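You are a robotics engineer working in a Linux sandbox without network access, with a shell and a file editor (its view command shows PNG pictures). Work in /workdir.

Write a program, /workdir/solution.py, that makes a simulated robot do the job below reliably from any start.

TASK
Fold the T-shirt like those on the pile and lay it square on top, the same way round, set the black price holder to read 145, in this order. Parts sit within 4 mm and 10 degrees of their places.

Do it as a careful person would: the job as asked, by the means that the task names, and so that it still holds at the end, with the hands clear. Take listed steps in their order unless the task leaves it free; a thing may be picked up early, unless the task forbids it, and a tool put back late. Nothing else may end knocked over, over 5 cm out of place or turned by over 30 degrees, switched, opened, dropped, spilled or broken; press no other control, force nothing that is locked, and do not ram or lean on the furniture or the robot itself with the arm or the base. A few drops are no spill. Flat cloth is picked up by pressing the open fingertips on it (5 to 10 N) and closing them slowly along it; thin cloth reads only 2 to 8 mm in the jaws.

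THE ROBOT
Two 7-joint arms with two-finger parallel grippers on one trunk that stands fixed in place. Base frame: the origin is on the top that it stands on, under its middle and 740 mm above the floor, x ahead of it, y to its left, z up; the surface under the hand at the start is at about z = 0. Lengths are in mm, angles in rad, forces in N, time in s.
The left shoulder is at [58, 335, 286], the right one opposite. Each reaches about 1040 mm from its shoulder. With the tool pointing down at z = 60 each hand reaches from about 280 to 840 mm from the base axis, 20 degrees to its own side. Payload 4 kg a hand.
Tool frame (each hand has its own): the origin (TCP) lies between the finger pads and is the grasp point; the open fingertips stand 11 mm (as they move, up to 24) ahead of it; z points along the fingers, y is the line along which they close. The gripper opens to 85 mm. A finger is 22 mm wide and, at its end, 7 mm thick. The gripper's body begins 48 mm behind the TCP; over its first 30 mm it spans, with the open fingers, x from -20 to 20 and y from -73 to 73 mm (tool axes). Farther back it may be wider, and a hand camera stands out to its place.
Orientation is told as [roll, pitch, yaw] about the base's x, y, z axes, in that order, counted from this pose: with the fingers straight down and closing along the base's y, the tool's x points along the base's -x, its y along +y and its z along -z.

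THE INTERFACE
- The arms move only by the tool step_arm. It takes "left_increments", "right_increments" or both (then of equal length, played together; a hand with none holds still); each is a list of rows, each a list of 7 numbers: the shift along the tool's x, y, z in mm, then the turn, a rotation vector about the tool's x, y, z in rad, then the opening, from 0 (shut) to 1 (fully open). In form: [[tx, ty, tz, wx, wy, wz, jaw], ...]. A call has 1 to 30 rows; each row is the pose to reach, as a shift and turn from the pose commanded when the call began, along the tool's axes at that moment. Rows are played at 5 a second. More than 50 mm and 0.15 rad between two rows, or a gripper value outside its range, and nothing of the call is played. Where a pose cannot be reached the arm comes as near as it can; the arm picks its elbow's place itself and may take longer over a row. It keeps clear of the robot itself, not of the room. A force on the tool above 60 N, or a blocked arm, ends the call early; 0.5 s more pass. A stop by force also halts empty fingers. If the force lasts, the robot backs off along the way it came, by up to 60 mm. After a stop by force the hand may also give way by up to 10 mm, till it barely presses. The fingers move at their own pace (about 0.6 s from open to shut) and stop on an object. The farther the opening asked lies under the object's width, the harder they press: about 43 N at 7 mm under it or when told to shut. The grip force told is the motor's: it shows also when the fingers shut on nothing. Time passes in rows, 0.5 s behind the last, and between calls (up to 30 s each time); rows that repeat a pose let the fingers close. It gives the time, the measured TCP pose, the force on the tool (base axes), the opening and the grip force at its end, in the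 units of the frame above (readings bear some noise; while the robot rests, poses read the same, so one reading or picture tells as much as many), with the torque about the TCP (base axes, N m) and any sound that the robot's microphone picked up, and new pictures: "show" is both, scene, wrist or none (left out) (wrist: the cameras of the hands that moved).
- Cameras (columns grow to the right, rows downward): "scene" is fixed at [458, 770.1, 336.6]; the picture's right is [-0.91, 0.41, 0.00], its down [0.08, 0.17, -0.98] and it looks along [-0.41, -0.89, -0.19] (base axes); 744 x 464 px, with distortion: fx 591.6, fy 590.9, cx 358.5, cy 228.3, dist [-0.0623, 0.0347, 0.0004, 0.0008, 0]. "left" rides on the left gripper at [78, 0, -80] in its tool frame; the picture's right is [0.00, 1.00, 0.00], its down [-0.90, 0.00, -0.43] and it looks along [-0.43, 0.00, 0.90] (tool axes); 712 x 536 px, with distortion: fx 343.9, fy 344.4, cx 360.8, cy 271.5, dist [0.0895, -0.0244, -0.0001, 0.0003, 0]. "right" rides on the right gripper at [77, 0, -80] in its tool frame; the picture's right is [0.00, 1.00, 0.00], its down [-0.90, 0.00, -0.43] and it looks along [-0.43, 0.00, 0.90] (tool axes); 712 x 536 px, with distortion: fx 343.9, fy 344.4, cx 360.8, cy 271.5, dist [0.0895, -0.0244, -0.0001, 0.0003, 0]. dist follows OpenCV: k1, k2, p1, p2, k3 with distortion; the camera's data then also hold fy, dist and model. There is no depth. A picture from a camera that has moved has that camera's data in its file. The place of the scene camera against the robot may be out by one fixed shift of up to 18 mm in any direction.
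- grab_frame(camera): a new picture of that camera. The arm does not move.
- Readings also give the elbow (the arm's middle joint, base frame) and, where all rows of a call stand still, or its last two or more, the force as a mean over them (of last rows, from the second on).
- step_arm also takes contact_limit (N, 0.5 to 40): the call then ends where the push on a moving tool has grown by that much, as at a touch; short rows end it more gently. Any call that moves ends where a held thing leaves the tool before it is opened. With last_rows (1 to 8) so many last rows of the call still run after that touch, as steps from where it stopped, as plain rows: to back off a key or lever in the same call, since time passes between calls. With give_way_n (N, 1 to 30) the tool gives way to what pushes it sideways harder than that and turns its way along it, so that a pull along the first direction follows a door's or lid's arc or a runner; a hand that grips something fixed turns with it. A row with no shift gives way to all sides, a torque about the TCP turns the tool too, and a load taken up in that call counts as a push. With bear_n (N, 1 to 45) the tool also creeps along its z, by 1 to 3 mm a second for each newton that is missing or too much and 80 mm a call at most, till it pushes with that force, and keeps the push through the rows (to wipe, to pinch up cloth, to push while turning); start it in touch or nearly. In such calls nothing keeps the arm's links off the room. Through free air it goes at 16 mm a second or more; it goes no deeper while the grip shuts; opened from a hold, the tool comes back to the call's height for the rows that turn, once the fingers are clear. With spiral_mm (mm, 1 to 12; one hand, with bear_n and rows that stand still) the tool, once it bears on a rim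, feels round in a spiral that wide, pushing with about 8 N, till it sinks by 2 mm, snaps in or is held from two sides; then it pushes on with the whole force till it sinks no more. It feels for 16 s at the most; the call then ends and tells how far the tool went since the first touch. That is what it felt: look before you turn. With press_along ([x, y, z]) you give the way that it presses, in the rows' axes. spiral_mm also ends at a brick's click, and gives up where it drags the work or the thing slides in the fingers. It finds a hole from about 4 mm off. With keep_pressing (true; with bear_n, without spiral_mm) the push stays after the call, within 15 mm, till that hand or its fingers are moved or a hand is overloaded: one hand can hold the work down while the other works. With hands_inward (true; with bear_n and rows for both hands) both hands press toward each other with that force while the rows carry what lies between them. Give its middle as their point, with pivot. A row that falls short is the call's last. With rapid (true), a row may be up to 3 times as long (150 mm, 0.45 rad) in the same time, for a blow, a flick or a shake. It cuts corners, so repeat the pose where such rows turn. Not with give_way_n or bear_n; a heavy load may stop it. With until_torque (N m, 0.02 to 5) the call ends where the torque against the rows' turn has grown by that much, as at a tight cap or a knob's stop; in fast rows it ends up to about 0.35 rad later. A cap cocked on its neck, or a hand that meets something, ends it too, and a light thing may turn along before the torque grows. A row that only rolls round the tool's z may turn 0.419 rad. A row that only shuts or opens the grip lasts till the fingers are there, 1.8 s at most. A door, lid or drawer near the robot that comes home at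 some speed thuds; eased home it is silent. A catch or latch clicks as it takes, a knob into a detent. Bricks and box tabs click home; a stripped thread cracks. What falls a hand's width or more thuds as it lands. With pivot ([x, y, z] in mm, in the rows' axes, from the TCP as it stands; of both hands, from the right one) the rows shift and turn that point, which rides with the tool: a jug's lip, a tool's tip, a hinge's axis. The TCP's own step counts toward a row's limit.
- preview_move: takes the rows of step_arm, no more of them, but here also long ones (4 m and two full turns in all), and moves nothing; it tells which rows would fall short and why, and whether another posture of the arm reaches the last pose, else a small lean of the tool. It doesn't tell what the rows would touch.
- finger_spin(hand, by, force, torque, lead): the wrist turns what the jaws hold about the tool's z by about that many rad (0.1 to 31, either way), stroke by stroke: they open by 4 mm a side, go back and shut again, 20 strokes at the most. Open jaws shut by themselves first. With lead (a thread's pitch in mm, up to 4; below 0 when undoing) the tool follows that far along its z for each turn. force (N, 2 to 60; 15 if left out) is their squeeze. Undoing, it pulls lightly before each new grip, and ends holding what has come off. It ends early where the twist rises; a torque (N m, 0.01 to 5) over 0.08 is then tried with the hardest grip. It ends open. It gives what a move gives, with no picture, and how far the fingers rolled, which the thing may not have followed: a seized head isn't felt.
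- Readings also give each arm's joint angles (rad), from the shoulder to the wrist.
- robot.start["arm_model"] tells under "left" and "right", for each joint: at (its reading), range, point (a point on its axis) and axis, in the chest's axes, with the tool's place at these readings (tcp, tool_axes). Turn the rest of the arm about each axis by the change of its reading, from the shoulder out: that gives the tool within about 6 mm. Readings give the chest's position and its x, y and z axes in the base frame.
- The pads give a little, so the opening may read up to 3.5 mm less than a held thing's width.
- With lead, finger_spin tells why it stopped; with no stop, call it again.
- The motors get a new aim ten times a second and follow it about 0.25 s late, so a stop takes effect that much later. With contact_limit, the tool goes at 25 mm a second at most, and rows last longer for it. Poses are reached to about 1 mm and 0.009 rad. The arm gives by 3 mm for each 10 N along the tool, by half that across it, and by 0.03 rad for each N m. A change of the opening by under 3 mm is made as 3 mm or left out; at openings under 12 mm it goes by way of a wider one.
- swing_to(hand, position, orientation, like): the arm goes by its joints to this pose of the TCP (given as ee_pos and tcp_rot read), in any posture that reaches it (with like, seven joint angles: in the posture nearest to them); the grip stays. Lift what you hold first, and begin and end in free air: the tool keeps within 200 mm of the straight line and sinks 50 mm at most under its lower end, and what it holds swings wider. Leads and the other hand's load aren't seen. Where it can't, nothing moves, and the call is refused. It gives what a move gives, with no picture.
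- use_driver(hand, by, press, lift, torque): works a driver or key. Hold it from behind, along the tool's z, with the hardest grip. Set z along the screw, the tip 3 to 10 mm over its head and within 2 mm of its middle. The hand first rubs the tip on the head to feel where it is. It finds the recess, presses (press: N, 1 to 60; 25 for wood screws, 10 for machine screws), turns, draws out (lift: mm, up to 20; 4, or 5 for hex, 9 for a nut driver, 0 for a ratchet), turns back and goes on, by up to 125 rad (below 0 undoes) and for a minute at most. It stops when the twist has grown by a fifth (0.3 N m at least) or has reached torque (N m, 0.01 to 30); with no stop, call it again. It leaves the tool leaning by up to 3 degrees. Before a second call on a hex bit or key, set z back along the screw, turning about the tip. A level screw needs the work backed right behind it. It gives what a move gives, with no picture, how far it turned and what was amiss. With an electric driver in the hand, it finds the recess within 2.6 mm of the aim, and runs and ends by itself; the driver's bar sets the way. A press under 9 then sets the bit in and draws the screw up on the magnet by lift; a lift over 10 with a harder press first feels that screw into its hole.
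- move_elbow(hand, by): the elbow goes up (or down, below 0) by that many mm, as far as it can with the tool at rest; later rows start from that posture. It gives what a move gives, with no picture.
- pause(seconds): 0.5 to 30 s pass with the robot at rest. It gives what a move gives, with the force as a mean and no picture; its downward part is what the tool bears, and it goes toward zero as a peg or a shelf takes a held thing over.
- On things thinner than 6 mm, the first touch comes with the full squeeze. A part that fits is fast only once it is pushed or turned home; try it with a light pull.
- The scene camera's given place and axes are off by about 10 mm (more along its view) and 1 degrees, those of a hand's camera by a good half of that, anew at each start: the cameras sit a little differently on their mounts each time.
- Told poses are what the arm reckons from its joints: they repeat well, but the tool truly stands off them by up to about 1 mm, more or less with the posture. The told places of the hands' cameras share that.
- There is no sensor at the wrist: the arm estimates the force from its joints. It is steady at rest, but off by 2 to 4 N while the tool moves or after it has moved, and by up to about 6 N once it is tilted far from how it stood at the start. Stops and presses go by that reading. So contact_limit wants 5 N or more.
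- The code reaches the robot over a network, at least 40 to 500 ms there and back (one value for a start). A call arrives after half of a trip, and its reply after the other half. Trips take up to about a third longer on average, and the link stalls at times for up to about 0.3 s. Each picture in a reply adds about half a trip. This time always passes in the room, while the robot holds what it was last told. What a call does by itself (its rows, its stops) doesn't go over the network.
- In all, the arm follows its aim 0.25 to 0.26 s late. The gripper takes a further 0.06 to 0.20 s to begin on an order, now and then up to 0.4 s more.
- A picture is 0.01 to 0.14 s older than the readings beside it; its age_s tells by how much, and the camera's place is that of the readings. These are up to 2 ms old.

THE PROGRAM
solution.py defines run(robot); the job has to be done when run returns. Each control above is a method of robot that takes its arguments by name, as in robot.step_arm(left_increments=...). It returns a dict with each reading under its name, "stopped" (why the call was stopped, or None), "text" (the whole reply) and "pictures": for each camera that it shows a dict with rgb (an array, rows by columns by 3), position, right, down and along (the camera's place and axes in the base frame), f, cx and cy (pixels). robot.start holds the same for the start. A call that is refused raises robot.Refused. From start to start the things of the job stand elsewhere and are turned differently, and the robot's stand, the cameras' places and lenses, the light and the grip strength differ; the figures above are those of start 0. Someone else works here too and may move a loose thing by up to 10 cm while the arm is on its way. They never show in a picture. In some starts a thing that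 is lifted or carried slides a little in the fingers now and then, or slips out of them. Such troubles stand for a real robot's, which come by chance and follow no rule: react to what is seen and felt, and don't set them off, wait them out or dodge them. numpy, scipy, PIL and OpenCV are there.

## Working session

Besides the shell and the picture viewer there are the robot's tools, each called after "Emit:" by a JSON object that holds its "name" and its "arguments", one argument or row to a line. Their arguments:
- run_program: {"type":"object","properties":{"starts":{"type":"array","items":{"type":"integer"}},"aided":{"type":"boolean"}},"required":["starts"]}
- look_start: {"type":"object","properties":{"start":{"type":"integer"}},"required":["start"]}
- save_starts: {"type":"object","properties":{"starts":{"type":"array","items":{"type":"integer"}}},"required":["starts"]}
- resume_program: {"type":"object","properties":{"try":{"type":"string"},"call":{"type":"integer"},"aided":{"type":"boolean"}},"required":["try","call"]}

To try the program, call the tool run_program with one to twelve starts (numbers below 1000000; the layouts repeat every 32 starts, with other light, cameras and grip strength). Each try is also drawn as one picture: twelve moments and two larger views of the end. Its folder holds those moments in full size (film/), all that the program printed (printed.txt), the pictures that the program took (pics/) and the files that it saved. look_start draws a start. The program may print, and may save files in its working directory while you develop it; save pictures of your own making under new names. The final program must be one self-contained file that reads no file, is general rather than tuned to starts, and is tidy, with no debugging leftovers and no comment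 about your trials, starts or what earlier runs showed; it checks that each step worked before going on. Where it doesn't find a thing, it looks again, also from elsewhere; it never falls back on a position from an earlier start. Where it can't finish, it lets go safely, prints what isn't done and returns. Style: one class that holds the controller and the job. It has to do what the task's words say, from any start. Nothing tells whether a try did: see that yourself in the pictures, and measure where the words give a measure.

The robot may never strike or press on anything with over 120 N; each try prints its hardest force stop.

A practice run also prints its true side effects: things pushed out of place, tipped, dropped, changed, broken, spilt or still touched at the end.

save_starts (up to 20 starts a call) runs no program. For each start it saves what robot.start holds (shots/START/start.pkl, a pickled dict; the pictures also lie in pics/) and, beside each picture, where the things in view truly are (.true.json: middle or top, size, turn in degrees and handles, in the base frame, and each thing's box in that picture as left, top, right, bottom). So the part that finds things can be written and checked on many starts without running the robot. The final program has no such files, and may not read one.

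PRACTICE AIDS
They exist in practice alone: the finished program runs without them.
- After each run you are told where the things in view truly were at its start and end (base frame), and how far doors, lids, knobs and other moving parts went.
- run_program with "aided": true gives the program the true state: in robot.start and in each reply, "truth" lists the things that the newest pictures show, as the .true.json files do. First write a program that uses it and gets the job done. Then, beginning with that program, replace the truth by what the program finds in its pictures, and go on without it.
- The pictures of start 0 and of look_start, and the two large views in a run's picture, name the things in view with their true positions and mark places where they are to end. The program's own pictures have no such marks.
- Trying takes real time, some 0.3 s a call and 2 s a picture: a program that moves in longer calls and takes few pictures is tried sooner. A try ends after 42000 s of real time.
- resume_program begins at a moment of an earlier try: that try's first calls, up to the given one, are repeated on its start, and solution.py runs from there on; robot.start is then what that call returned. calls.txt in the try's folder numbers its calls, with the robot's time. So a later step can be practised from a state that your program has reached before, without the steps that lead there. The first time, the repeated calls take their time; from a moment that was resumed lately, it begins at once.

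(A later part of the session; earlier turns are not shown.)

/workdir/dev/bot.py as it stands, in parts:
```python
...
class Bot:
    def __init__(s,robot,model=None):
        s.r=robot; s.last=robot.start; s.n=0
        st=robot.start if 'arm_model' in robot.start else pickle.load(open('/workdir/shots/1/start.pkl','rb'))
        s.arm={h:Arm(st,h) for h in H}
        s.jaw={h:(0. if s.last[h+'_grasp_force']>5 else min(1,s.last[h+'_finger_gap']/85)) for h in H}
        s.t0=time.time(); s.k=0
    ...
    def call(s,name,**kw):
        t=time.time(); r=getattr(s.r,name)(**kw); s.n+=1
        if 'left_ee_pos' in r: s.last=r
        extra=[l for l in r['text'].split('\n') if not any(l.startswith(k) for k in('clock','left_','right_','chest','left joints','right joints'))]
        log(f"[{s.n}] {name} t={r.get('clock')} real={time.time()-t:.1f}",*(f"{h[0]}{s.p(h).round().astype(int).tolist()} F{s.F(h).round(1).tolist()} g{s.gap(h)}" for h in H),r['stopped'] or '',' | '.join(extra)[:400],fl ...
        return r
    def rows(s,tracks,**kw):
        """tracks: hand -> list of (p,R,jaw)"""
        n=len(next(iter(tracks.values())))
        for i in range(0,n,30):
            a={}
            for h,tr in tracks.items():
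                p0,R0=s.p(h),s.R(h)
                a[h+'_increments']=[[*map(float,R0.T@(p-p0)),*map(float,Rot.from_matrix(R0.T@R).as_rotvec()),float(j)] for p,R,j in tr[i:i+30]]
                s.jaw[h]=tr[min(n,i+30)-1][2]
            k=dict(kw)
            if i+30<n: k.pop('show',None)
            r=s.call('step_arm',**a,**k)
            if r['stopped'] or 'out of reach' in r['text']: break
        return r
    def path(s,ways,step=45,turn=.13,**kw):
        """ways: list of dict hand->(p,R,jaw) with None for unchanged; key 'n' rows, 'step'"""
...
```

View /workdir/view/b.jpg

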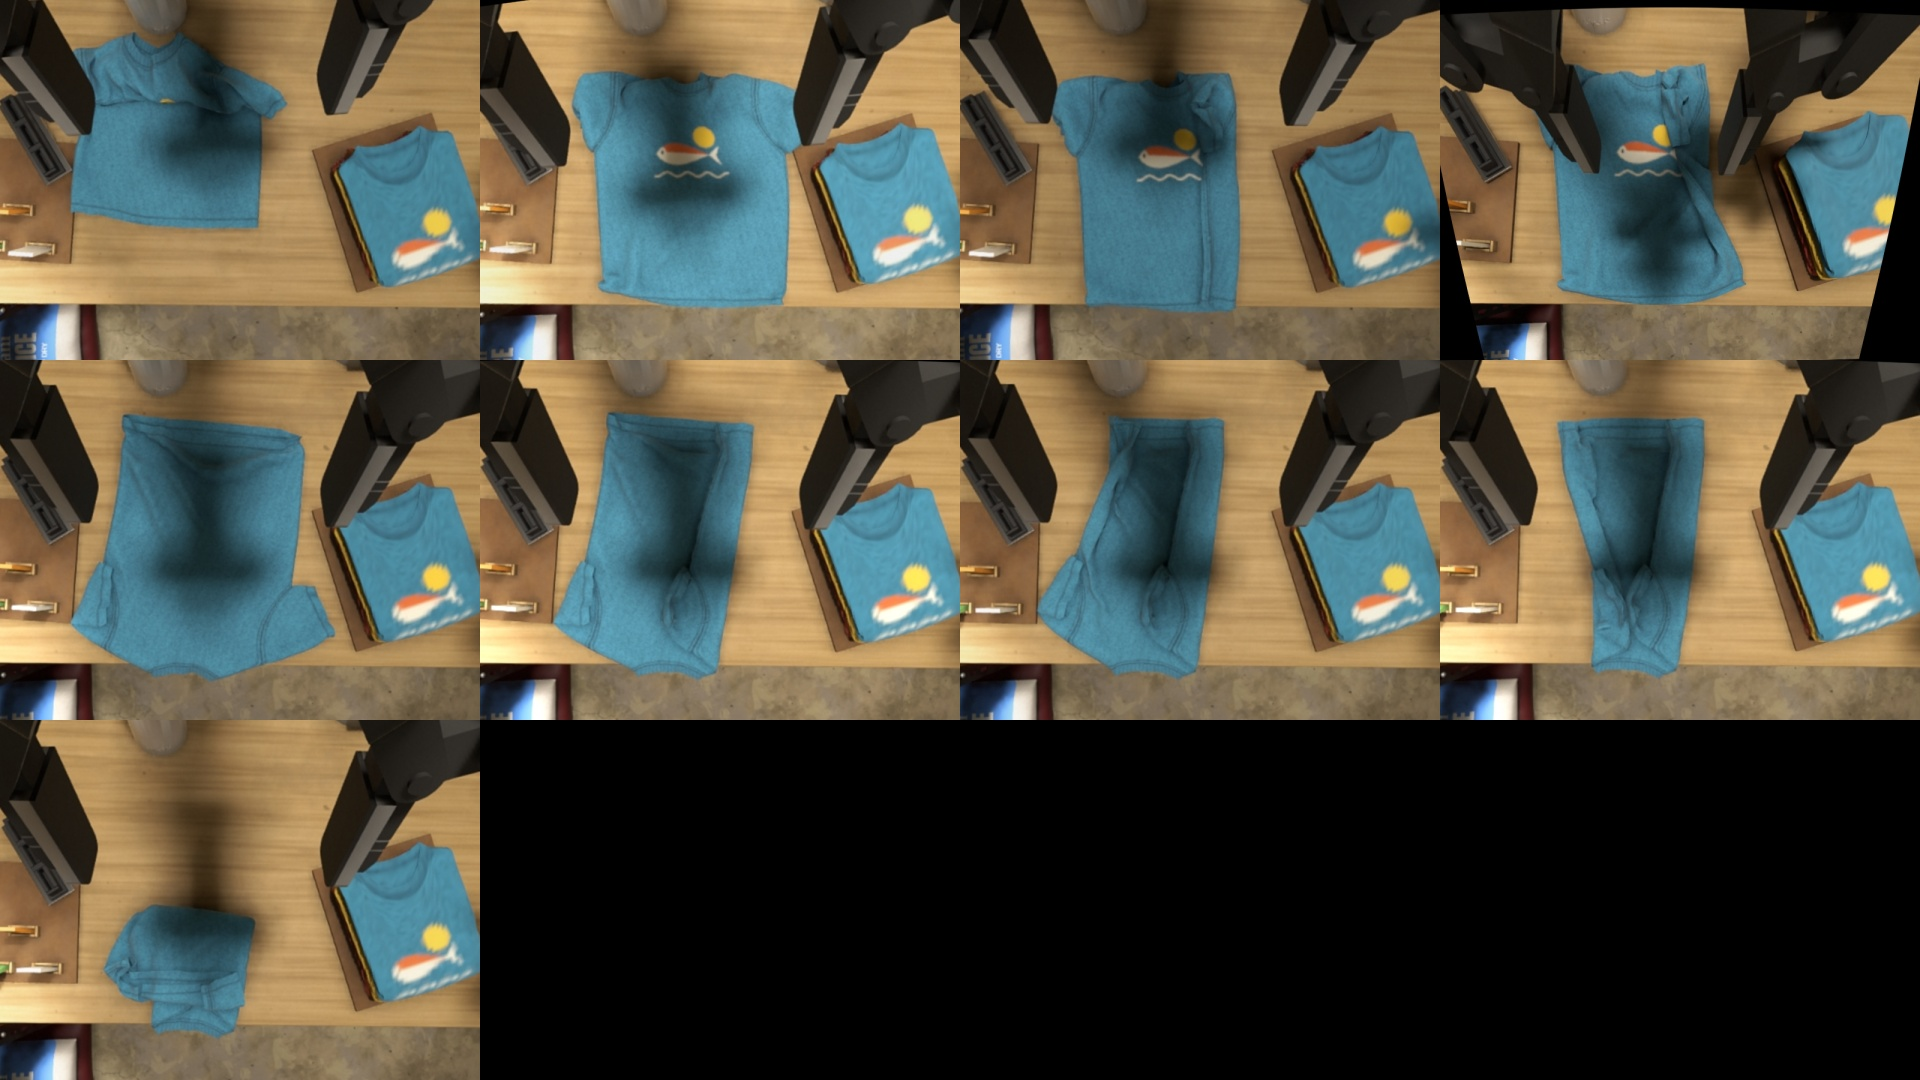

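```bash
cd /workdir; python3 - <<'E'
import pickle,numpy as np
np.set_printoptions(suppress=True,linewidth=160)
for s in (0,1,9,13):
    st=pickle.load(open(f'shots/{s}/start.pkl','rb'))
    if s==1:
        print(st.keys())
        for h in('left','right'):
            m=st['arm_model'][h]; print(h,np.array(m['range']).round(2).tolist()); print(np.array(m['point']).round(0).tolist()); print(np.array(m['axis']).round(2).tolist())
    print(s,st['chest position'],[np.array(st['arm_model'][h]['point'][:2]).round(0).tolist() for h in('left','right')],st['left_joint angles'],st['right_joint angles'])
E
grep -h -i "preview\|near the" runs/*/log.txt runs/*/printed.txt | cut -c1-400 | head; tail -5 runs/017_start9/calls.txt | cut -c1-300
```

```text
0 [-0.0, 0.1, 285.7] [[[60.0, 330.0, -128.0], [58.0, 335.0, 0.0]], [[60.0, -330.0, -128.0], [62.0, -335.0, 0.0]]] [-0.412, 0.408, -0.822, 1.574, 0.307, 1.292, 2.686] [0.367, 0.192, -0.358, 1.496, 0.066, 1.466, 2.416]
dict_keys(['stopped', 'text', 'clock', 'left_ee_pos', 'left_tcp_rot', 'left_contact_force', 'left_moment', 'left_finger_gap', 'left_grasp_force', 'left_joint angles', 'left_elbow', 'right_ee_pos', 'right_tcp_rot', 'right_contact_force', 'right_moment', 'right_finger_gap', 'right_grasp_force', 'right_joint angles', 'right_elbow', 'chest position', 'chest axes', 'pictures', 'arm_model'])
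left [[-3.05, 3.05], [-2.2, 2.2], [-3.05, 3.05], [0.03, 2.53], [-3.05, 3.05], [-2.04, 2.04], [-3.05, 3.05]]
[[60.0, 330.0, -128.0], [64.0, 334.0, 0.0], [146.0, 252.0, 176.0], [218.0, 161.0, 352.0], [376.0, 29.0, 382.0], [458.0, -36.0, 398.0], [458.0, -36.0, 231.0]]
[[0.0, 0.0, -1.0], [0.75, 0.67, 0.0], [0.36, -0.41, 0.84], [0.6, 0.79, 0.12], [0.78, -0.61, 0.15], [0.62, 0.79, 0.0], [0.0, 0.0, -1.0]]
right [[-3.05, 3.05], [-2.2, 2.2], [-3.05, 3.05], [0.03, 2.53], [-3.05, 3.05], [-2.04, 2.04], [-3.05, 3.05]]
[[60.0, -330.0, -128.0], [58.0, -335.0, 0.0], [120.0, -374.0, 197.0], [190.0, -403.0, 393.0], [339.0, -536.0, 331.0], [412.0, -605.0, 300.0], [412.0, -605.0, 132.0]]
[[0.0, 0.0, 1.0], [0.46, 0.89, 0.0], [-0.31, 0.16, -0.94], [0.66, 0.74, -0.1], [-0.69, 0.66, 0.3], [0.69, 0.72, 0.0], [0.0, -0.0, 1.0]]
1 [-0.2, 0.1, 285.6] [[[60.0, 330.0, -128.0], [64.0, 334.0, 0.0]], [[60.0, -330.0, -128.0], [58.0, -335.0, 0.0]]] [0.841, 0.579, 0.229, 0.85, -0.126, 1.723, 2.473] [-0.473, 0.36, 0.276, 1.527, -0.101, 1.272, -2.379]
9 [0.1, -0.1, 285.8] [[[60.0, 330.0, -128.0], [63.0, 334.0, 0.0]], [[60.0, -330.0, -128.0], [60.0, -335.0, 0.0]]] [0.606, 0.539, -0.204, 0.934, 0.105, 1.677, 2.372] [-0.007, 0.335, 0.764, 1.363, -0.229, 1.534, -2.393]
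13 [0.1, 0.0, 285.9] [[[60.0, 330.0, -128.0], [64.0, 333.0, 0.0]], [[60.0, -330.0, -128.0], [56.0, -334.0, 0.0]]] [0.881, 0.648, 0.169, 0.942, -0.101, 1.559, 2.396] [-0.726, 0.11, 0.59, 1.74, -0.065, 1.309, -1.813]
[8] step_arm t=119.3 real=2.0 l[466, -294, 149] F[0.6, 1.2, -1.3] g34.4 r[203, -203, 150] F[1.1, 0.6, 2.2] g34.4 stopped in row 3 (left hand): the arm was blocked (arm near the other arm); the commanded pose is now the measured one right hand out of reach, approached as far as the arm can: row 3 (row 3: the arm would meet the other arm; short by 11.0 mm and 0.017 rad) | stops so far: 1 | stopped i
[9] step_arm t=120.0 real=0.8 l[466, -294, 149] F[0.7, 1.2, -1.5] g34.4 r[203, -203, 150] F[1.2, 0.6, 2.2] g34.4 stopped in row 1 (left hand): the arm was blocked (arm near the other arm); the commanded pose is now the measured one left hand out of reach, approached as far as the arm can: row 1 (row 1: the arm would meet the other arm; short by 9.0 mm and 0.07 rad) | right hand out of reach, appro
93 185.7 s grab_frame
94 187.7 s step_arm
95 190.1 s step_arm
96 190.2 s grab_frame
97 190.3 s grab_frame
```

```bash
cd /workdir; cat > dev/job.py <<'E'
"""Folds a T-shirt onto its pile, then sets a price holder to 145."""
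import cv2
import numpy as np
from scipy.spatial.transform import Rotation

HANDS = ("left", "right")
OTHER = {"left": "right", "right": "left"}
UP = np.array([0.0, 0.0, 1.0])
TIP = 24.0                                   # shut fingertips ahead of the TCP
UPPER_ARM, FOREARM, WRIST = 420.8, 314.4, 309.5


def unit(v):
    v = np.asarray(v, float)
    return v / np.maximum(np.linalg.norm(v, axis=-1, keepdims=True), 1e-9)


def bearing(v):
    return np.arctan2(v[..., 1], v[..., 0])


def heading(angle):
    return np.array([np.cos(angle), np.sin(angle)])


def wrap(angle):
    return (angle + np.pi) % (2 * np.pi) - np.pi


def axes(pose):
    """Tool axes (as columns) of poses [x, y, z, yaw, lean, side lean].

    x, y, z is the point between the shut fingertips and yaw the side on which the camera
    stands. The fingers point down, leaning toward the camera's side and to the left of it.
    """
    pose = np.asarray(pose, float)
    flat = pose.reshape(-1, pose.shape[-1])
    zero = np.zeros(len(flat))
    turn = Rotation.from_rotvec(np.c_[zero, zero, flat[:, 3]]) * Rotation.from_rotvec(np.c_[flat[:, 5], -flat[:, 4], zero])
    return (turn.as_matrix() * [1, -1, -1]).reshape(pose.shape[:-1] + (3, 3))


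class Job:
    def __init__(self, robot):
        self.robot = robot
        self.now = robot.start
        chest = np.array(robot.start["chest position"], float)
        model = robot.start["arm_model"]
        self.shoulder = {h: chest + [*model[h]["point"][0][:2], model[h]["point"][1][2]] for h in HANDS}
        self.jaw = {h: 1.0 for h in HANDS}

    def call(self, control, **arguments):
        reply = getattr(self.robot, control)(**arguments)
        if "left_ee_pos" in reply:
            self.now = reply
        return reply

    def tool(self, hand):
        turn = Rotation.from_euler("xyz", self.now[hand + "_tcp_rot"]).as_matrix() * [-1, 1, -1]
        return np.array(self.now[hand + "_ee_pos"], float), turn

    def pose(self, hand):
        tcp, turn = self.tool(hand)
        z = turn[:, 2]
        lean = unit(z[:2]) * np.arccos(np.clip(-z[2], -1, 1))
        yaw = bearing(Rotation.from_rotvec([-lean[1], lean[0], 0]).apply(turn[:, 0]))
        joints = self.now[hand + "_joint angles"]
        about = bearing(tcp - WRIST * z - self.shoulder[hand]) + ROLL[hand] * (joints[6] + joints[4] * np.cos(joints[5]))
        yaw = about + wrap(yaw - about)
        return np.r_[tcp + TIP * z, yaw, lean @ heading(yaw), lean @ heading(yaw + np.pi / 2)]

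    def rows(self, hand, track):
        tcp, turn = self.tool(hand)
        goal = axes(track)
        shift = (track[:, :3] - TIP * goal[:, :, 2] - tcp) @ turn
        return np.c_[shift, Rotation.from_matrix(turn.T @ goal).as_rotvec(), track[:, 6]].tolist()

    def move(self, *ways, speed=240.0, turn_rate=0.7, **options):
        """Moves through ways, each a dict from hand to pose, with the opening as a seventh number."""
        hands = [h for h in HANDS if any(h in way for way in ways)]
        at = {h: np.r_[self.pose(h), self.jaw[h]] for h in hands}
        track = {h: [] for h in hands}
        for way in ways:
            goal = {h: np.r_[way.get(h, ()), at[h][len(way.get(h, ())):]] for h in hands}
            count = 1
            for h in hands:
                a, b = axes(at[h]), axes(goal[h])
                shift = np.linalg.norm(goal[h][:3] - at[h][:3]) + TIP * np.linalg.norm(b[:, 2] - a[:, 2])
                change = goal[h][3:6] - at[h][3:6]
                turn = abs(change[0]) + np.linalg.norm(change[1:])
                count = max(count, int(np.ceil(5 * max(shift / way.get("speed", speed), turn / turn_rate) - 1e-6)))
            for h in hands:
                track[h].extend(np.linspace(at[h], goal[h], count + 1)[1:])
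            at = goal
        for first in range(0, len(track[hands[0]]), 30):
            part = {h: np.array(track[h][first:first + 30]) for h in hands}
            reply = self.call("step_arm", **{h + "_increments": self.rows(h, part[h]) for h in hands}, **options)
            self.jaw.update({h: part[h][-1, 6] for h in hands})
            if reply["stopped"]:
                break
        return reply

    def posture(self, hand, poses):
        """Elbow, wrist and tool axes with the elbow up, and how far the arm is stretched, bent and rolled."""
        turn = axes(poses)
        z = turn[..., 2]
        shoulder = self.shoulder[hand]
        wrist = poses[..., :3] - (WRIST + TIP) * z
        span = np.linalg.norm(wrist - shoulder, axis=-1, keepdims=True)
        along = (wrist - shoulder) / span
        part = np.minimum((span ** 2 + UPPER_ARM ** 2 - FOREARM ** 2) / (2 * span), UPPER_ARM - 1)
        elbow = shoulder + along * part + unit(UP - along * along[..., 2:]) * np.sqrt(UPPER_ARM ** 2 - part ** 2)
        forearm = np.einsum("...i,...ij->...j", unit(wrist - elbow), turn)
        about = poses[..., 3] - bearing(wrist - shoulder)
        roll = about + wrap(bearing(forearm) - about)
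        return elbow, wrist, turn, span[..., 0], np.arccos(np.clip(forearm[..., 2], -1, 1)), roll

ROLL={'left':-1,'right':-1}
E
cat > dev/rig.py <<'E'
"""dev harness: logging, pickled pictures, resume support"""
import numpy as np, cv2, os, time, pickle, json, builtins, sys
import job
from job import *
np.set_printoptions(suppress=True,linewidth=200,precision=2)
def log(*a,**k):
    with open('log.txt','a') as f: builtins.print(*a,file=f)
job.print=log
def start_no():
    return int(os.getcwd().split('start')[-1].split('_')[0])
class Dev(Job):
    def __init__(s,robot):
        resumed='arm_model' not in robot.start
        if resumed:
            st=pickle.load(open('/workdir/shots/1/start.pkl','rb'))
            robot.start['arm_model']=st['arm_model']; robot.start.setdefault('chest position',st['chest position'])
        s.n=0; s.quiet=False; s.t0=time.time()
        Job.__init__(s,robot)
        if resumed: s.jaw={h:(0. if s.now[h+'_grasp_force']>5 else min(1,s.now[h+'_finger_gap']/85)) for h in HANDS}
    def call(s,name,**kw):
        t=time.time(); r=Job.call(s,name,**kw); s.n+=1
        if r.get('truth'): s.truth=r['truth']
        for cam,c in (r.get('pictures') or {}).items():
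            pickle.dump((c,r.get('truth'),{k:v for k,v in s.now.items() if k not in('pictures','truth','text')}),open(f'm{s.n:03d}_{cam}.pkl','wb'))
        if s.quiet: return r
        extra=[l for l in r['text'].split('\n') if not any(l.startswith(k) for k in('clock','left_','right_','chest','left joints','right joints'))]
        hs=[h for h in HANDS if h+'_increments' in kw or kw.get('hand')==h]
        log(f"[{s.n}] {name[:4]} t={r.get('clock')} T={time.time()-s.t0:.0f}",*(f"{h[0]}{s.pose(h)[:3].round().astype(int).tolist()}{s.pose(h)[3:].round(2).tolist()} F{np.round(s.now[h+'_contact_force']).astype(int).tolist()} g{s.now[h+'_finger_gap']}".replace(' ','') for h in hs),r['stopped'] or '',' | '.join(extra)[:300] if name!='grab_frame' else kw['camera'])
        return r
E
cat > dev/exp.py <<'E'
from rig import *
def run(robot):
    b=Dev(robot); rng=np.random.default_rng(0); D=[]; P=[]
    log(b.pose('left'),b.pose('right'))
    for h in HANDS: log(b.posture(h,b.pose(h))[3:], b.now[h+'_joint angles'])
    r=robot.preview_move(right_increments=[[0,0,-20,0,0,0,1]]); log(r.keys(), r['text'])
    r=robot.preview_move(right_increments=[[0,500,0,0,0,0,1]]); log(r['text'])
    r=robot.preview_move(right_increments=[[0,100,0,0,0,0,1],[-500,0,0,0,0,0,1]]); log(r['text'])
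E
python3 - <<'E'
import sys,pickle; sys.path.insert(0,'/workdir/dev')
from job import *
np.set_printoptions(suppress=True,linewidth=200,precision=2)
class R: pass
for s in (0,1,9,13,16):
    r=R(); r.start=pickle.load(open(f'/workdir/shots/{s}/start.pkl','rb')); b=Job(r)
    for h in HANDS:
        p=b.pose(h); e,w,t,sp,be,ro=b.posture(h,p); print(s,h,p,e,r.start[h+'_elbow'],sp.round(),be.round(2),ro.round(2),r.start[h+'_joint angles'],abs(t-b.tool(h)[1]).max())
E
```

```text
0 left [475.9  263.6  255.9   -3.14   0.     0.  ] [181.17 310.72 688.21] [206.0, 401.9, 674.0] 519.0 1.25 -2.98 [-0.412, 0.408, -0.822, 1.574, 0.307, 1.292, 2.686] 9.80118763926896e-17
0 right [364.3  -94.8  333.5   -3.14   0.     0.  ] [ 116.9  -285.94  700.31] [135.0, -307.1, 698.9] 542.0 1.46 -3.8 [0.367, 0.192, -0.358, 1.496, 0.066, 1.466, 2.416] 1.2246467991473532e-16
1 left [458.3  -36.7  350.6   -3.14   0.     0.  ] [229.53 173.88 637.54] [218.0, 161.0, 637.1] 672.0 1.72 -2.4 [0.841, 0.579, 0.229, 0.85, -0.126, 1.723, 2.473] 1.2246467991473532e-16
1 right [ 411.65 -604.78  251.7     3.14    0.     -0.  ] [ 175.97 -420.59  679.75] [189.8, -402.9, 679.0] 538.0 1.27 3.81 [-0.473, 0.36, 0.276, 1.527, -0.101, 1.272, -2.379] 1.1372543531895651e-13
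9 left [459.6  -10.2  348.4   -3.14   0.     0.  ] [221.49 192.51 649.32] [239.9, 212.0, 647.9] 657.0 1.67 -2.44 [0.606, 0.539, -0.204, 0.934, 0.105, 1.677, 2.372] 3.426078865054194e-16
9 right [ 436.1  -548.    335.2     3.14    0.      0.  ] [ 164.64 -390.68  688.88] [202.1, -338.0, 682.0] 579.0 1.51 3.66 [-0.007, 0.335, 0.764, 1.363, -0.229, 1.534, -2.393] 3.465110143263672e-16
13 left [452.5  -81.8  282.6   -3.14   0.     0.  ] [235.64 145.78 621.05] [225.9, 137.1, 621.0] 658.0 1.56 -2.33 [0.881, 0.648, 0.169, 0.942, -0.101, 1.559, 2.396] 7.86697096355482e-16
13 right [ 172.1  -661.75  289.      3.14   -0.      0.  ] [  74.81 -373.49  704.19] [93.0, -367.9, 704.1] 485.0 1.31 4.39 [-0.726, 0.11, 0.59, 1.74, -0.065, 1.309, -1.813] 3.792972880223289e-14
16 left [536.5  -87.75 263.8   -3.14  -0.     0.  ] [301.8  118.3  557.52] [323.1, 139.2, 553.0] 706.0 1.7 -2.42 [0.644, 0.887, -0.281, 0.567, 0.218, 1.705, 2.347] 3.79288614404949e-14
16 right [ 411.4  -539.5   314.9     3.14    0.      0.  ] [ 144.3  -380.33  695.  ] [166.8, -347.1, 692.8] 547.0 1.42 3.68 [-0.101, 0.251, 0.579, 1.499, -0.138, 1.433, -2.457] 9.80118763926896e-17
```

```bash
cd /workdir; sed -i "s/^ROLL=.*/ROLL={'left':-1,'right':1}/" dev/job.py
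cat > dev/exp.py <<'E'
from rig import *
def seg(a,b,n): return np.linspace(a,b,n)
def pts(b,h,p):
    e,w,t,*_=b.posture(h,p)
    return np.vstack([seg(b.shoulder[h],e,8),seg(e,w,7),seg(w,p[:3],8)])
def sample(b,h,rng,zlo,zhi):
    while True:
        p=np.array([rng.uniform(130,560),rng.uniform(-480,100),rng.uniform(zlo,zhi),0,rng.uniform(-.6,.6),rng.uniform(-.4,.4)])
        p[3]=bearing(p[:3]-b.shoulder[h])+rng.uniform(-2,2)
        e,w,t,sp,be,ro=b.posture(h,p)
        if 270<sp<710 and .15<be<1.95 and abs(ro)<2.6 and min(np.linalg.norm((pts(b,h,p)[-8:]-c)[:,:2],axis=1).min() for c in(b.shoulder['left'],b.shoulder['right'],np.zeros(3)))>130: return p
def clear(b,P): return np.linalg.norm(pts(b,'left',P['left'])[:,None]-pts(b,'right',P['right'])[None],axis=2).min()
def run(robot):
    b=Dev(robot); rng=np.random.default_rng(0); D=[]; PV=[]
    r=robot.preview_move(right_increments=[[0,0,-20,0,0,0,1]]); log(r.keys(), r['text'])
    r=robot.preview_move(right_increments=[[0,500,0,0,0,0,1]]); log(r['text'])
    r=robot.preview_move(right_increments=[[0,100,0,0,0,0,1],[-500,0,0,0,0,0,1]]); log(r['text'])
    b.move({'left':[420,50,330,0,0,0],'right':[400,-450,330,0,0,0]})
    for k in range(40):
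        cur={h:b.pose(h) for h in HANDS}
        for _ in range(3000):
            P={h:sample(b,h,rng,190,400) for h in HANDS}
            if min(clear(b,{h:cur[h]+(P[h]-cur[h])*u for h in HANDS}) for u in(.25,.5,.75,1))>150: break
        r=b.move(P)
        for h in HANDS:
            e,w,t,sp,be,ro=b.posture(h,b.pose(h)); log('   ',h,'elbow err',np.array(b.now[h+'_elbow'])-e,sp.round(),be.round(2),ro.round(2),b.now[h+'_joint angles'])
        D.append((P,{k:v for k,v in b.now.items() if k!='pictures'}))
        cur={h:b.pose(h) for h in HANDS}
        for j in range(6):
            for _ in range(300):
                Q={h:sample(b,h,rng,10,300) for h in HANDS}
                cs=[clear(b,{h:cur[h]+(Q[h]-cur[h])*u for h in HANDS}) for u in(.25,.5,.75,1)]
                if 60<cs[-1]<170 and cs[-1]<=min(cs): break
            tr={h:np.c_[np.linspace(cur[h],Q[h],21)[1:],np.ones(20)*.45] for h in HANDS}
            r=robot.preview_move(**{h+'_increments':b.rows(h,tr[h]) for h in HANDS})
            PV.append((tr,{k:v for k,v in r.items() if k!='pictures'}))
        pickle.dump((D,PV),open('data.pkl','wb'))
E
```

```text
(no output)
```

Emit:
{"name": "run_program", "arguments": {
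  "starts": [9]
}}

```text
start 9: the program crashed; ended at 133 s after 195 calls; force stops 0; side effects: none; picture: runs/018_start9/film.png
truly, at the start (base frame, mm): blue t-shirt middle [300.0, -197.0, 32.0], its own corners (two of the hem, then the upper outer ends) [[304.0, -276.0, 1.0], [295.0, -204.0, 1.0], [398.0, -148.0, 1.0], [223.0, -252.0, 1.0]], the middle of its top edge [322.0, -113.0, 5.0], 20% lying open; price holder middle [283.0, -529.0, 17.0], turned -147.0 degrees; number tile middle [463.0, -514.0, 35.0], turned 87.0 degrees; number tile middle [401.0, -551.0, 35.0], turned 87.0 degrees; number tile middle [459.0, -594.0, 35.0], turned 87.0 degrees; folded t-shirt middle [383.0, 67.0, 58.0], turned 108.0 degrees; folded t-shirt middle [387.0, 67.0, 37.0], turned 109.0 degrees; number board middle [386.0, -550.0, 8.0], turned 87.0 degrees; folded t-shirt middle [377.0, 68.0, 16.0], turned 107.0 degrees; shirt board middle [382.0, 68.0, 3.0], turned 108.0 degrees
truly, at the end (base frame, mm): blue t-shirt middle [300.0, -197.0, 32.0], its own corners (two of the hem, then the upper outer ends) [[304.0, -276.0, 1.0], [295.0, -204.0, 1.0], [398.0, -148.0, 1.0], [223.0, -252.0, 1.0]], the middle of its top edge [322.0, -113.0, 5.0], 20% lying open; price holder middle [283.0, -529.0, 17.0], turned -147.0 degrees; number tile middle [463.0, -514.0, 35.0], turned 87.0 degrees; number tile middle [401.0, -551.0, 35.0], turned 87.0 degrees; number tile middle [459.0, -594.0, 35.0], turned 87.0 degrees; folded t-shirt middle [383.0, 67.0, 58.0], turned 108.0 degrees; folded t-shirt middle [387.0, 67.0, 37.0], turned 109.0 degrees; number board middle [386.0, -550.0, 8.0], turned 87.0 degrees; folded t-shirt middle [377.0, 68.0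, 16.0], turned 107.0 degrees; shirt board middle [382.0, 68.0, 3.0], turned 108.0 degrees
Traceback (most recent call last):
  File "solution.py", line 5, in run
    exp.run(robot)
    ~~~~~~~^^^^^^^
  File "/workdir/dev/exp.py", line 24, in run
    r=b.move(P)
  File "/workdir/dev/job.py", line 97, in move
    reply = self.call("step_arm", **{h + "_increments": self.rows(h, part[h]) for h in hands}, **options)
  File "/workdir/dev/rig.py", line 21, in call
    t=time.time(); r=Job.call(s,name,**kw); s.n+=1
                     ~~~~~~~~^^^^^^^^^^^^^
  File "/workdir/dev/job.py", line 53, in call
    reply = getattr(self.robot, control)(**arguments)
Refused: row 1 steps farther than a row can; nothing moved
```

```bash
cd /workdir; head -c 2500 runs/018_start9/log.txt; echo ....; tail -n 42 runs/018_start9/log.txt | sed 's/ F\[[^]]*\]//g; s/F\[[^]]*\]//g' | cut -c1-330
```

```text
dict_keys(['stopped', 'text', 'every row is in reach', 'pictures']) every row is in reach
right hand would fall short: row 1 (row 1: the arm would meet the other arm; short by 69.0 mm and 0.0 rad; no clear posture reaches the last pose from here; it does with the tool turned by [0.192, 0.192, 0.0] rad about the base axes)
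right hand would fall short: row 2 (row 2: joint 6 at its end (1 is at the shoulder); short by 277.0 mm and 0.0 rad; no clear posture reaches the last pose from here)
[1] step t=5.6 T=4 l[420,50,330][0.0,-0.0,0.0]F[-1,0,-1]g85.2 r[400,-450,330][0.0,-0.0,-0.0]F[1,0,1]g85.2  
[2] step t=11.2 T=8 l[391,-57,304][-2.85,0.52,0.25]F[0,-1,1]g85.2 r[259,-234,197][1.04,-0.45,0.14]F[1,0,1]g85.2  
    left elbow err [10.12 16.68 -0.56] 613.0 1.59 -2.38 [0.456, 0.574, -0.108, 1.18, -0.492, 1.567, 2.349]
    right elbow err [ 14.2  -21.02  -0.62] 423.0 1.37 0.44 [0.407, 0.305, -0.195, 1.937, 0.117, 1.375, 0.379]
[3] step t=15.6 T=14 l[211,20,308][-2.77,-0.02,0.32]F[1,-2,0]g85.2 r[430,-290,226][-0.57,0.21,-0.11]F[0,2,2]g85.2  
    left elbow err [-17.87  -9.75  -0.58] 415.0 1.0 -1.67 [0.707, -0.155, -0.325, 1.965, -0.098, 1.005, 1.773]
    right elbow err [ 0.73 -0.57 -0.25] 438.0 1.05 -1.03 [0.375, 0.173, 0.072, 1.894, 0.258, 1.042, -1.007]
[4] step t=18.6 T=19 l[167,-142,345][-2.83,0.35,0.07]F[-2,0,2]g85.2 r[454,-198,339][-0.61,-0.22,0.32]F[-1,1,0]g85.2  
    left elbow err [38.61 16.38 -3.01] 593.0 1.48 -1.75 [0.871, 0.387, -0.36, 1.271, -0.223, 1.45, 1.646]
    right elbow err [-0.17  1.02 -0.5 ] 534.0 1.41 -0.56 [0.091, 0.195, 0.099, 1.538, -0.412, 1.422, -0.541]
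[5] step t=24.8 T=24 l[395,63,204][0.14,0.05,-0.22]F[-3,0,0]g85.2 r[482,-338,371][-1.5,-0.38,-0.02]F[3,2,2]g85.2  
    left elbow err [ -7.84 -13.9    0.15] 438.0 0.84 0.6 [0.782, 0.236, 0.267, 1.899, -0.272, 0.853, -0.503]
    right elbow err [ 7.76 22.37 -0.42] 604.0 1.72 -1.23 [-0.089, 0.349, 0.319, 1.237, -0.445, 1.759, -1.138]
[6] step t=28.7 T=29 l[388,91,337][0.93,-0.36,0.08]F[-4,-1,2]g85.2 r[359,-209,346][-1.58,-0.06,0.11]F[1,-2,1]g85.2  
    left elbow err [-10.6  -32.32  -1.83] 577.0 1.63 1.29 [0.649, 0.339, 0.422, 1.365, -0.438, 1.684, -1.164]
    right elbow err [ 2.11 -4.98 -0.24] 482.0 1.36 -1.96 [0.374, -0.077, 0.003, 1.737, -0.009, 1.356, -1.953]
[7] step t=35.3 T=37 l[378,62,200][0.7,0.57,-0.03]F[-3,0,-3]g85.2 r[382,-247,377][1.75,0.06,-0.33]F[-1,1,1]g85.2  
    left elbow err [-42.48 -20.71  -3.42] 458.0 1.13 2.18 [1.449, 0.421, 0.428, 1.836, 0.466, 1.045, -2.011]
    rig....
    left elbow err [-31.35 -63.8  -17.96] 683.0 1.77 -0.58 [0.791, 0.913, 0.707, 0.784, -0.524, 1.847, 0.833]
    right elbow err [ 69.47 217.29 -78.83] 405.0 0.76 -1.72 [1.063, 0.628, 1.705, 2.037, -0.792, 1.072, -0.75]
[16] step t=71.5 T=76 l[236,-54,380][-1.33,-0.01,-0.27]g85.2 r[471,-381,229][0.59,0.46,0.19]g85.2  
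    left elbow err [-41.5  -36.92  -5.16] 612.0 1.73 -0.36 [1.363, 0.358, 0.661, 1.206, -0.443, 1.798, 0.546]
    right elbow err [ 51.47  75.21 -12.77] 440.0 1.04 1.42 [0.206, 0.344, 0.949, 1.911, -0.826, 1.246, 1.679]
[17] step t=75.1 T=79 l[179,-68,240][-0.49,-0.24,-0.02]g85.2 r[458,-217,235][-0.24,0.49,0.28]g85.2  
    left elbow err [-82.78 -47.41 -17.09] 546.0 1.41 0.62 [1.665, 0.503, 0.813, 1.506, -0.464, 1.513, -0.302]
    right elbow err [  3.41 -13.55  -0.4 ] 329.0 0.35 -0.51 [0.719, -0.056, 0.433, 2.271, 0.068, 0.353, -0.581]
[18] step t=80.0 T=84 l[196,-47,317][-2.7,0.05,0.07]g85.2 r[552,-171,328][1.18,-0.3,-0.02]g85.2  
    left elbow err [-17.95  -7.3   -0.52] 523.0 1.33 -1.52 [1.555, 0.159, 0.443, 1.59, -0.117, 1.34, 1.599]
    right elbow err [-11.57  29.43  -3.43] 684.0 1.9 0.78 [0.585, 0.7, 0.374, 0.77, 0.007, 1.881, 0.913]
[19] step t=85.1 T=88 l[510,-27,302][-0.38,0.26,-0.29]g85.2 r[282,-464,373][1.45,-0.12,-0.36]g85.2  
    left elbow err [-40.81 -99.53 -21.28] 570.0 1.07 0.05 [1.108, 0.499, 0.956, 1.407, -0.766, 1.262, 0.304]
    right elbow err [ -50.52 -244.65  -35.74] 421.0 1.25 2.09 [0.604, -0.611, 0.464, 1.965, 0.48, 1.422, 1.279]
[20] step t=88.9 T=92 l[559,-84,197][0.59,-0.57,-0.36]g85.2 r[355,97,194][0.62,0.49,0.24]g85.2  
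    left elbow err [-27.79 -94.73 -29.94] 647.0 1.36 0.77 [0.674, 0.958, 0.768, 1.023, -1.236, 1.646, -0.576]
    right elbow err [ 4.83 -4.07  0.29] 397.0 0.3 -0.05 [0.909, 0.276, 0.0, 2.033, -0.284, 0.304, -0.04]
[21] step t=93.8 T=96 l[508,-15,210][0.6,-0.26,-0.08]g85.2 r[363,-232,304][-1.05,-0.25,-0.36]g85.2  
    left elbow err [ -43.91 -119.35  -43.38] 624.0 1.38 1.04 [0.942, 0.831, 0.988, 1.148, -0.887, 1.63, -0.667]
    right elbow err [ -7.54  80.81 -11.75] 555.0 1.76 -1.24 [0.71, 0.419, 0.791, 1.47, -0.295, 1.819, -0.955]
[22] step t=97.5 T=99 l[530,-134,349][-0.56,0.28,0.27]g85.2 r[132,-59,266][-0.12,0.13,0.34]g85.2  
    left elbow err [-52.82 -59.13 -29.15] 705.0 1.63 0.35 [1.227, 0.85, 1.045, 0.607, -0.461, 1.644, -0.061]
    right elbow err [ 3.96 -0.46  0.37] 336.0 0.88 -1.67 [1.463, -0.309, 0.0, 2.234, 0.169, 0.883, -1.663]
[23] step t=104.4 T=105 l[323,-121,357][-2.03,-0.14,0.37]g85.2 r[232,-471,264][-2.66,-0.35,-0.02]g85.2  
    left elbow err [-79.37 -37.28 -14.6 ] 596.0 1.38 -0.71 [1.819, 0.431, 0.888, 1.286, -0.014, 1.328, 1.012]
    right elbow err [-150.33 -106.25  -33.43] 361.0 1.26 -1.32 [0.15, -0.456, 0.913, 2.176, 0.026, 1.152, -1.937]
[24] step t=107.9 T=112 l[415,9,365][-0.63,-0.02,0.15]g85.2 r[230,-428,200][-1.66,-0.15,0.25]g85.2  
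    left elbow err [-67.07 -95.31 -31.82] 639.0 1.71 0.19 [1.381, 0.578, 1.129, 1.07, -0.375, 1.758, 0.225]
    right elbow err [-157.05 -196.75  -60.78] 284.0 0.98 -0.44 [0.461, -0.607, 0.869, 2.423, 0.302, 0.944, -1.461]
[25] step t=111.2 T=116 l[410,-6,209][-1.4,0.19,-0.34]g85.2 r[536,-319,277][-0.87,0.47,0.36]g85.2  
    left elbow err [-42.02 -91.05 -20.13] 567.0 1.34 -1.0 [0.946, 0.644, 0.747, 1.419, -0.728, 1.518, 1.293]
    right elbow err [-1.08  6.95  0.05] 401.0 0.55 -1.32 [0.726, 0.047, 0.597, 2.035, 0.33, 0.531, -1.246]
[26] step t=116.5 T=121 l[310,-16,287][-2.6,-0.41,0.05]g85.2 r[465,-16,305][1.52,0.31,0.13]g85.2  
    left elbow err [-57.57 -22.87  -6.21] 519.0 1.33 -1.23 [1.773, 0.326, 0.705, 1.613, 0.213, 1.258, 1.442]
    right elbow err [-5.1  10.68 -0.23] 593.0 1.4 1.13 [0.539, 0.44, 0.157, 1.283, -0.405, 1.421, 1.187]
[27] step t=121.1 T=125 l[309,-366,237][-2.28,0.55,0.02]g85.2 r[559,-465,245][-0.01,0.4,-0.13]g85.2  
    left elbow err [-21.55 -14.59  -3.1 ] 707.0 1.42 -1.32 [1.087, 0.995, 0.353, 0.576, -0.834, 1.484, 1.401]
    right elbow err [15.6  50.04 -4.3 ] 463.0 0.67 0.22 [0.278, 0.272, 0.67, 1.824, -0.283, 0.693, 0.515]
[28] step t=127.4 T=130 l[536,-84,294][-2.5,-0.26,0.34]g85.2 r[260,-417,289][-1.98,-0.56,0.17]g85.2  
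    left elbow err [-55.65 -62.9  -14.46] 596.0 1.03 -1.58 [1.243, 0.552, 0.733, 1.285, -0.241, 1.025, 1.922]
    right elbow err [-115.24  -63.96  -18.54] 370.0 1.45 -0.61 [0.124, -0.33, 1.061, 2.149, -0.3, 1.288, -0.984]
[29] step t=132.4 T=137 l[501,-65,329][-1.29,-0.19,0.12]g85.2 r[342,-369,309][-0.35,-0.15,0.1]g85.2  left hand out of reach, approached as far as the arm can: row 15 (row 15: joint 6 at its end (1 is at the shoulder); short by 3.0 mm and 0.087 rad)
```

```bash
cd /workdir; cat > dev/t2.py <<'E'
import sys,pickle,re,collections; sys.path.insert(0,'/workdir/dev')
from job import *
np.set_printoptions(suppress=True,linewidth=200,precision=2)
class R: pass
r=R(); r.start=pickle.load(open(f'/workdir/shots/9/start.pkl','rb')); b=Job(r)
D,PV=pickle.load(open('/workdir/runs/018_start9/data.pkl','rb'))
why=collections.Counter()
def pts(h,p):
    e,w,t,*_=b.posture(h,p[:6])
    return np.vstack([np.linspace(b.shoulder[h],e,8),np.linspace(e,w,7),np.linspace(w,p[:3],8),p[:3]+t@[78,0,-104]])
out=[]
for tr,r in PV:
    ws=re.findall(r'\(row (\d+): ([^;]*);',r['text'])
    for _,w in ws: why[w]+=1
    hit=[int(k) for k,w in ws if 'other arm' in w]
    cl=[np.linalg.norm(pts('left',tr['left'][k])[:,None]-pts('right',tr['right'][k])[None],axis=2) for k in range(20)]
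    if hit:
        c=cl[min(hit)-1]; out.append((1,round(c.min()),np.unravel_index(c.argmin(),c.shape)))
    elif not ws:
        c=min(cl,key=lambda c:c.min()); out.append((0,round(c.min()),np.unravel_index(c.argmin(),c.shape)))
print(why)
for k in(1,0): print(k,' '.join(f'{o[1]}:{o[2][0]}/{o[2][1]}' for o in sorted(out) if o[0]==k))
# q5 sign
for P,n in D[:6]:
  for h in HANDS:
    b.now=n; p=b.pose(h); e=np.array(n[h+'_elbow']); _,w,t,*_=b.posture(h,p); f=unit(w-e); u=unit(e-b.shoulder[h]); nn=unit(np.cross(u,f)); z=t[:,2]
    print(h,np.arctan2(z@nn,z@np.cross(nn,f)).round(2),n[h+'_joint angles'][4])
E
python3 dev/t2.py
```

```text
Counter({'the arm would meet the other arm': 62, "the arm would meet the robot's body": 8, 'joint 6, 7 at its end (1 is at the shoulder)': 6, 'joint 6 at its end (1 is at the shoulder)': 2, 'joint 4 at its end (1 is at the shoulder)': 2, 'joint 7 at its end (1 is at the shoulder)': 1, 'joint 4, 6 at its end (1 is at the shoulder)': 1})
1 38:23/23 39:18/23 41:23/18 43:19/23 47:23/19 49:20/23 52:22/23 55:23/14 55:23/18 58:18/23 58:22/19 60:18/23 63:23/18 66:19/14 66:23/22 67:23/23 70:9/11 71:23/17 71:23/23 72:22/20 78:22/23 80:23/19 81:14/5 81:23/22 82:23/18 83:22/20 84:12/4 84:17/14 84:23/23 85:14/12 92:21/18 96:14/4 97:17/16 98:13/4 98:14/11 103:16/19 105:14/2 105:14/3 115:14/4 119:14/6 123:14/4 141:22/22 142:23/18 149:22/21 175:14/10 261:18/13 262:14/9
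0 16:23/23 23:20/23 24:23/23 25:21/23 39:21/22 39:23/21 47:23/23 49:20/23 49:23/2 54:14/4 56:19/23 57:20/23 59:23/20 60:11/14 60:23/21 61:12/10 61:19/23 63:17/23 63:23/19 65:23/21 69:21/23 71:22/22 71:23/20 73:23/16 74:22/23 75:14/23 76:19/23 77:23/2 79:23/16 79:23/22 80:14/10 80:23/22 82:23/18 87:5/14 88:23/23 89:22/23 91:17/16 91:23/23 92:23/19 94:22/19 95:22/23 95:23/19 96:23/22 100:14/23 100:22/22 101:14/20 101:23/20 105:14/19 105:23/19 110:14/6 111:23/20 112:23/22 113:14/5 113:22/23 114:19/22 114:23/20 115:14/12 115:16/12 117:10/13 117:12/16 118:17/23 119:23/16 120:23/18 121:14/3 121:14/13 121:17/19 122:21/23 122:23/3 123:22/22 124:14/11 126:22/21 128:14/5 128:23/22 130:22/21 130:23/20 133:3/16 133:14/6 133:23/23 135:14/4 137:14/1 138:23/3 139:14/14 139:23/1 139:23/22 142:23/19 143:12/4 143:23/22 144:18/18 146:14/3 147:14/4 150:14/10 154:14/16 157:16/10 158:22/21 164:17/0 165:17/14
left -0.47 -0.492
right -0.13 0.117
left -0.08 -0.098
right -0.28 0.258
left -0.2 -0.223
right 0.4 -0.412
left -0.25 -0.272
right 0.43 -0.445
left -0.43 -0.438
right -0.0 -0.009
left 0.48 0.466
right -0.04 0.023
```

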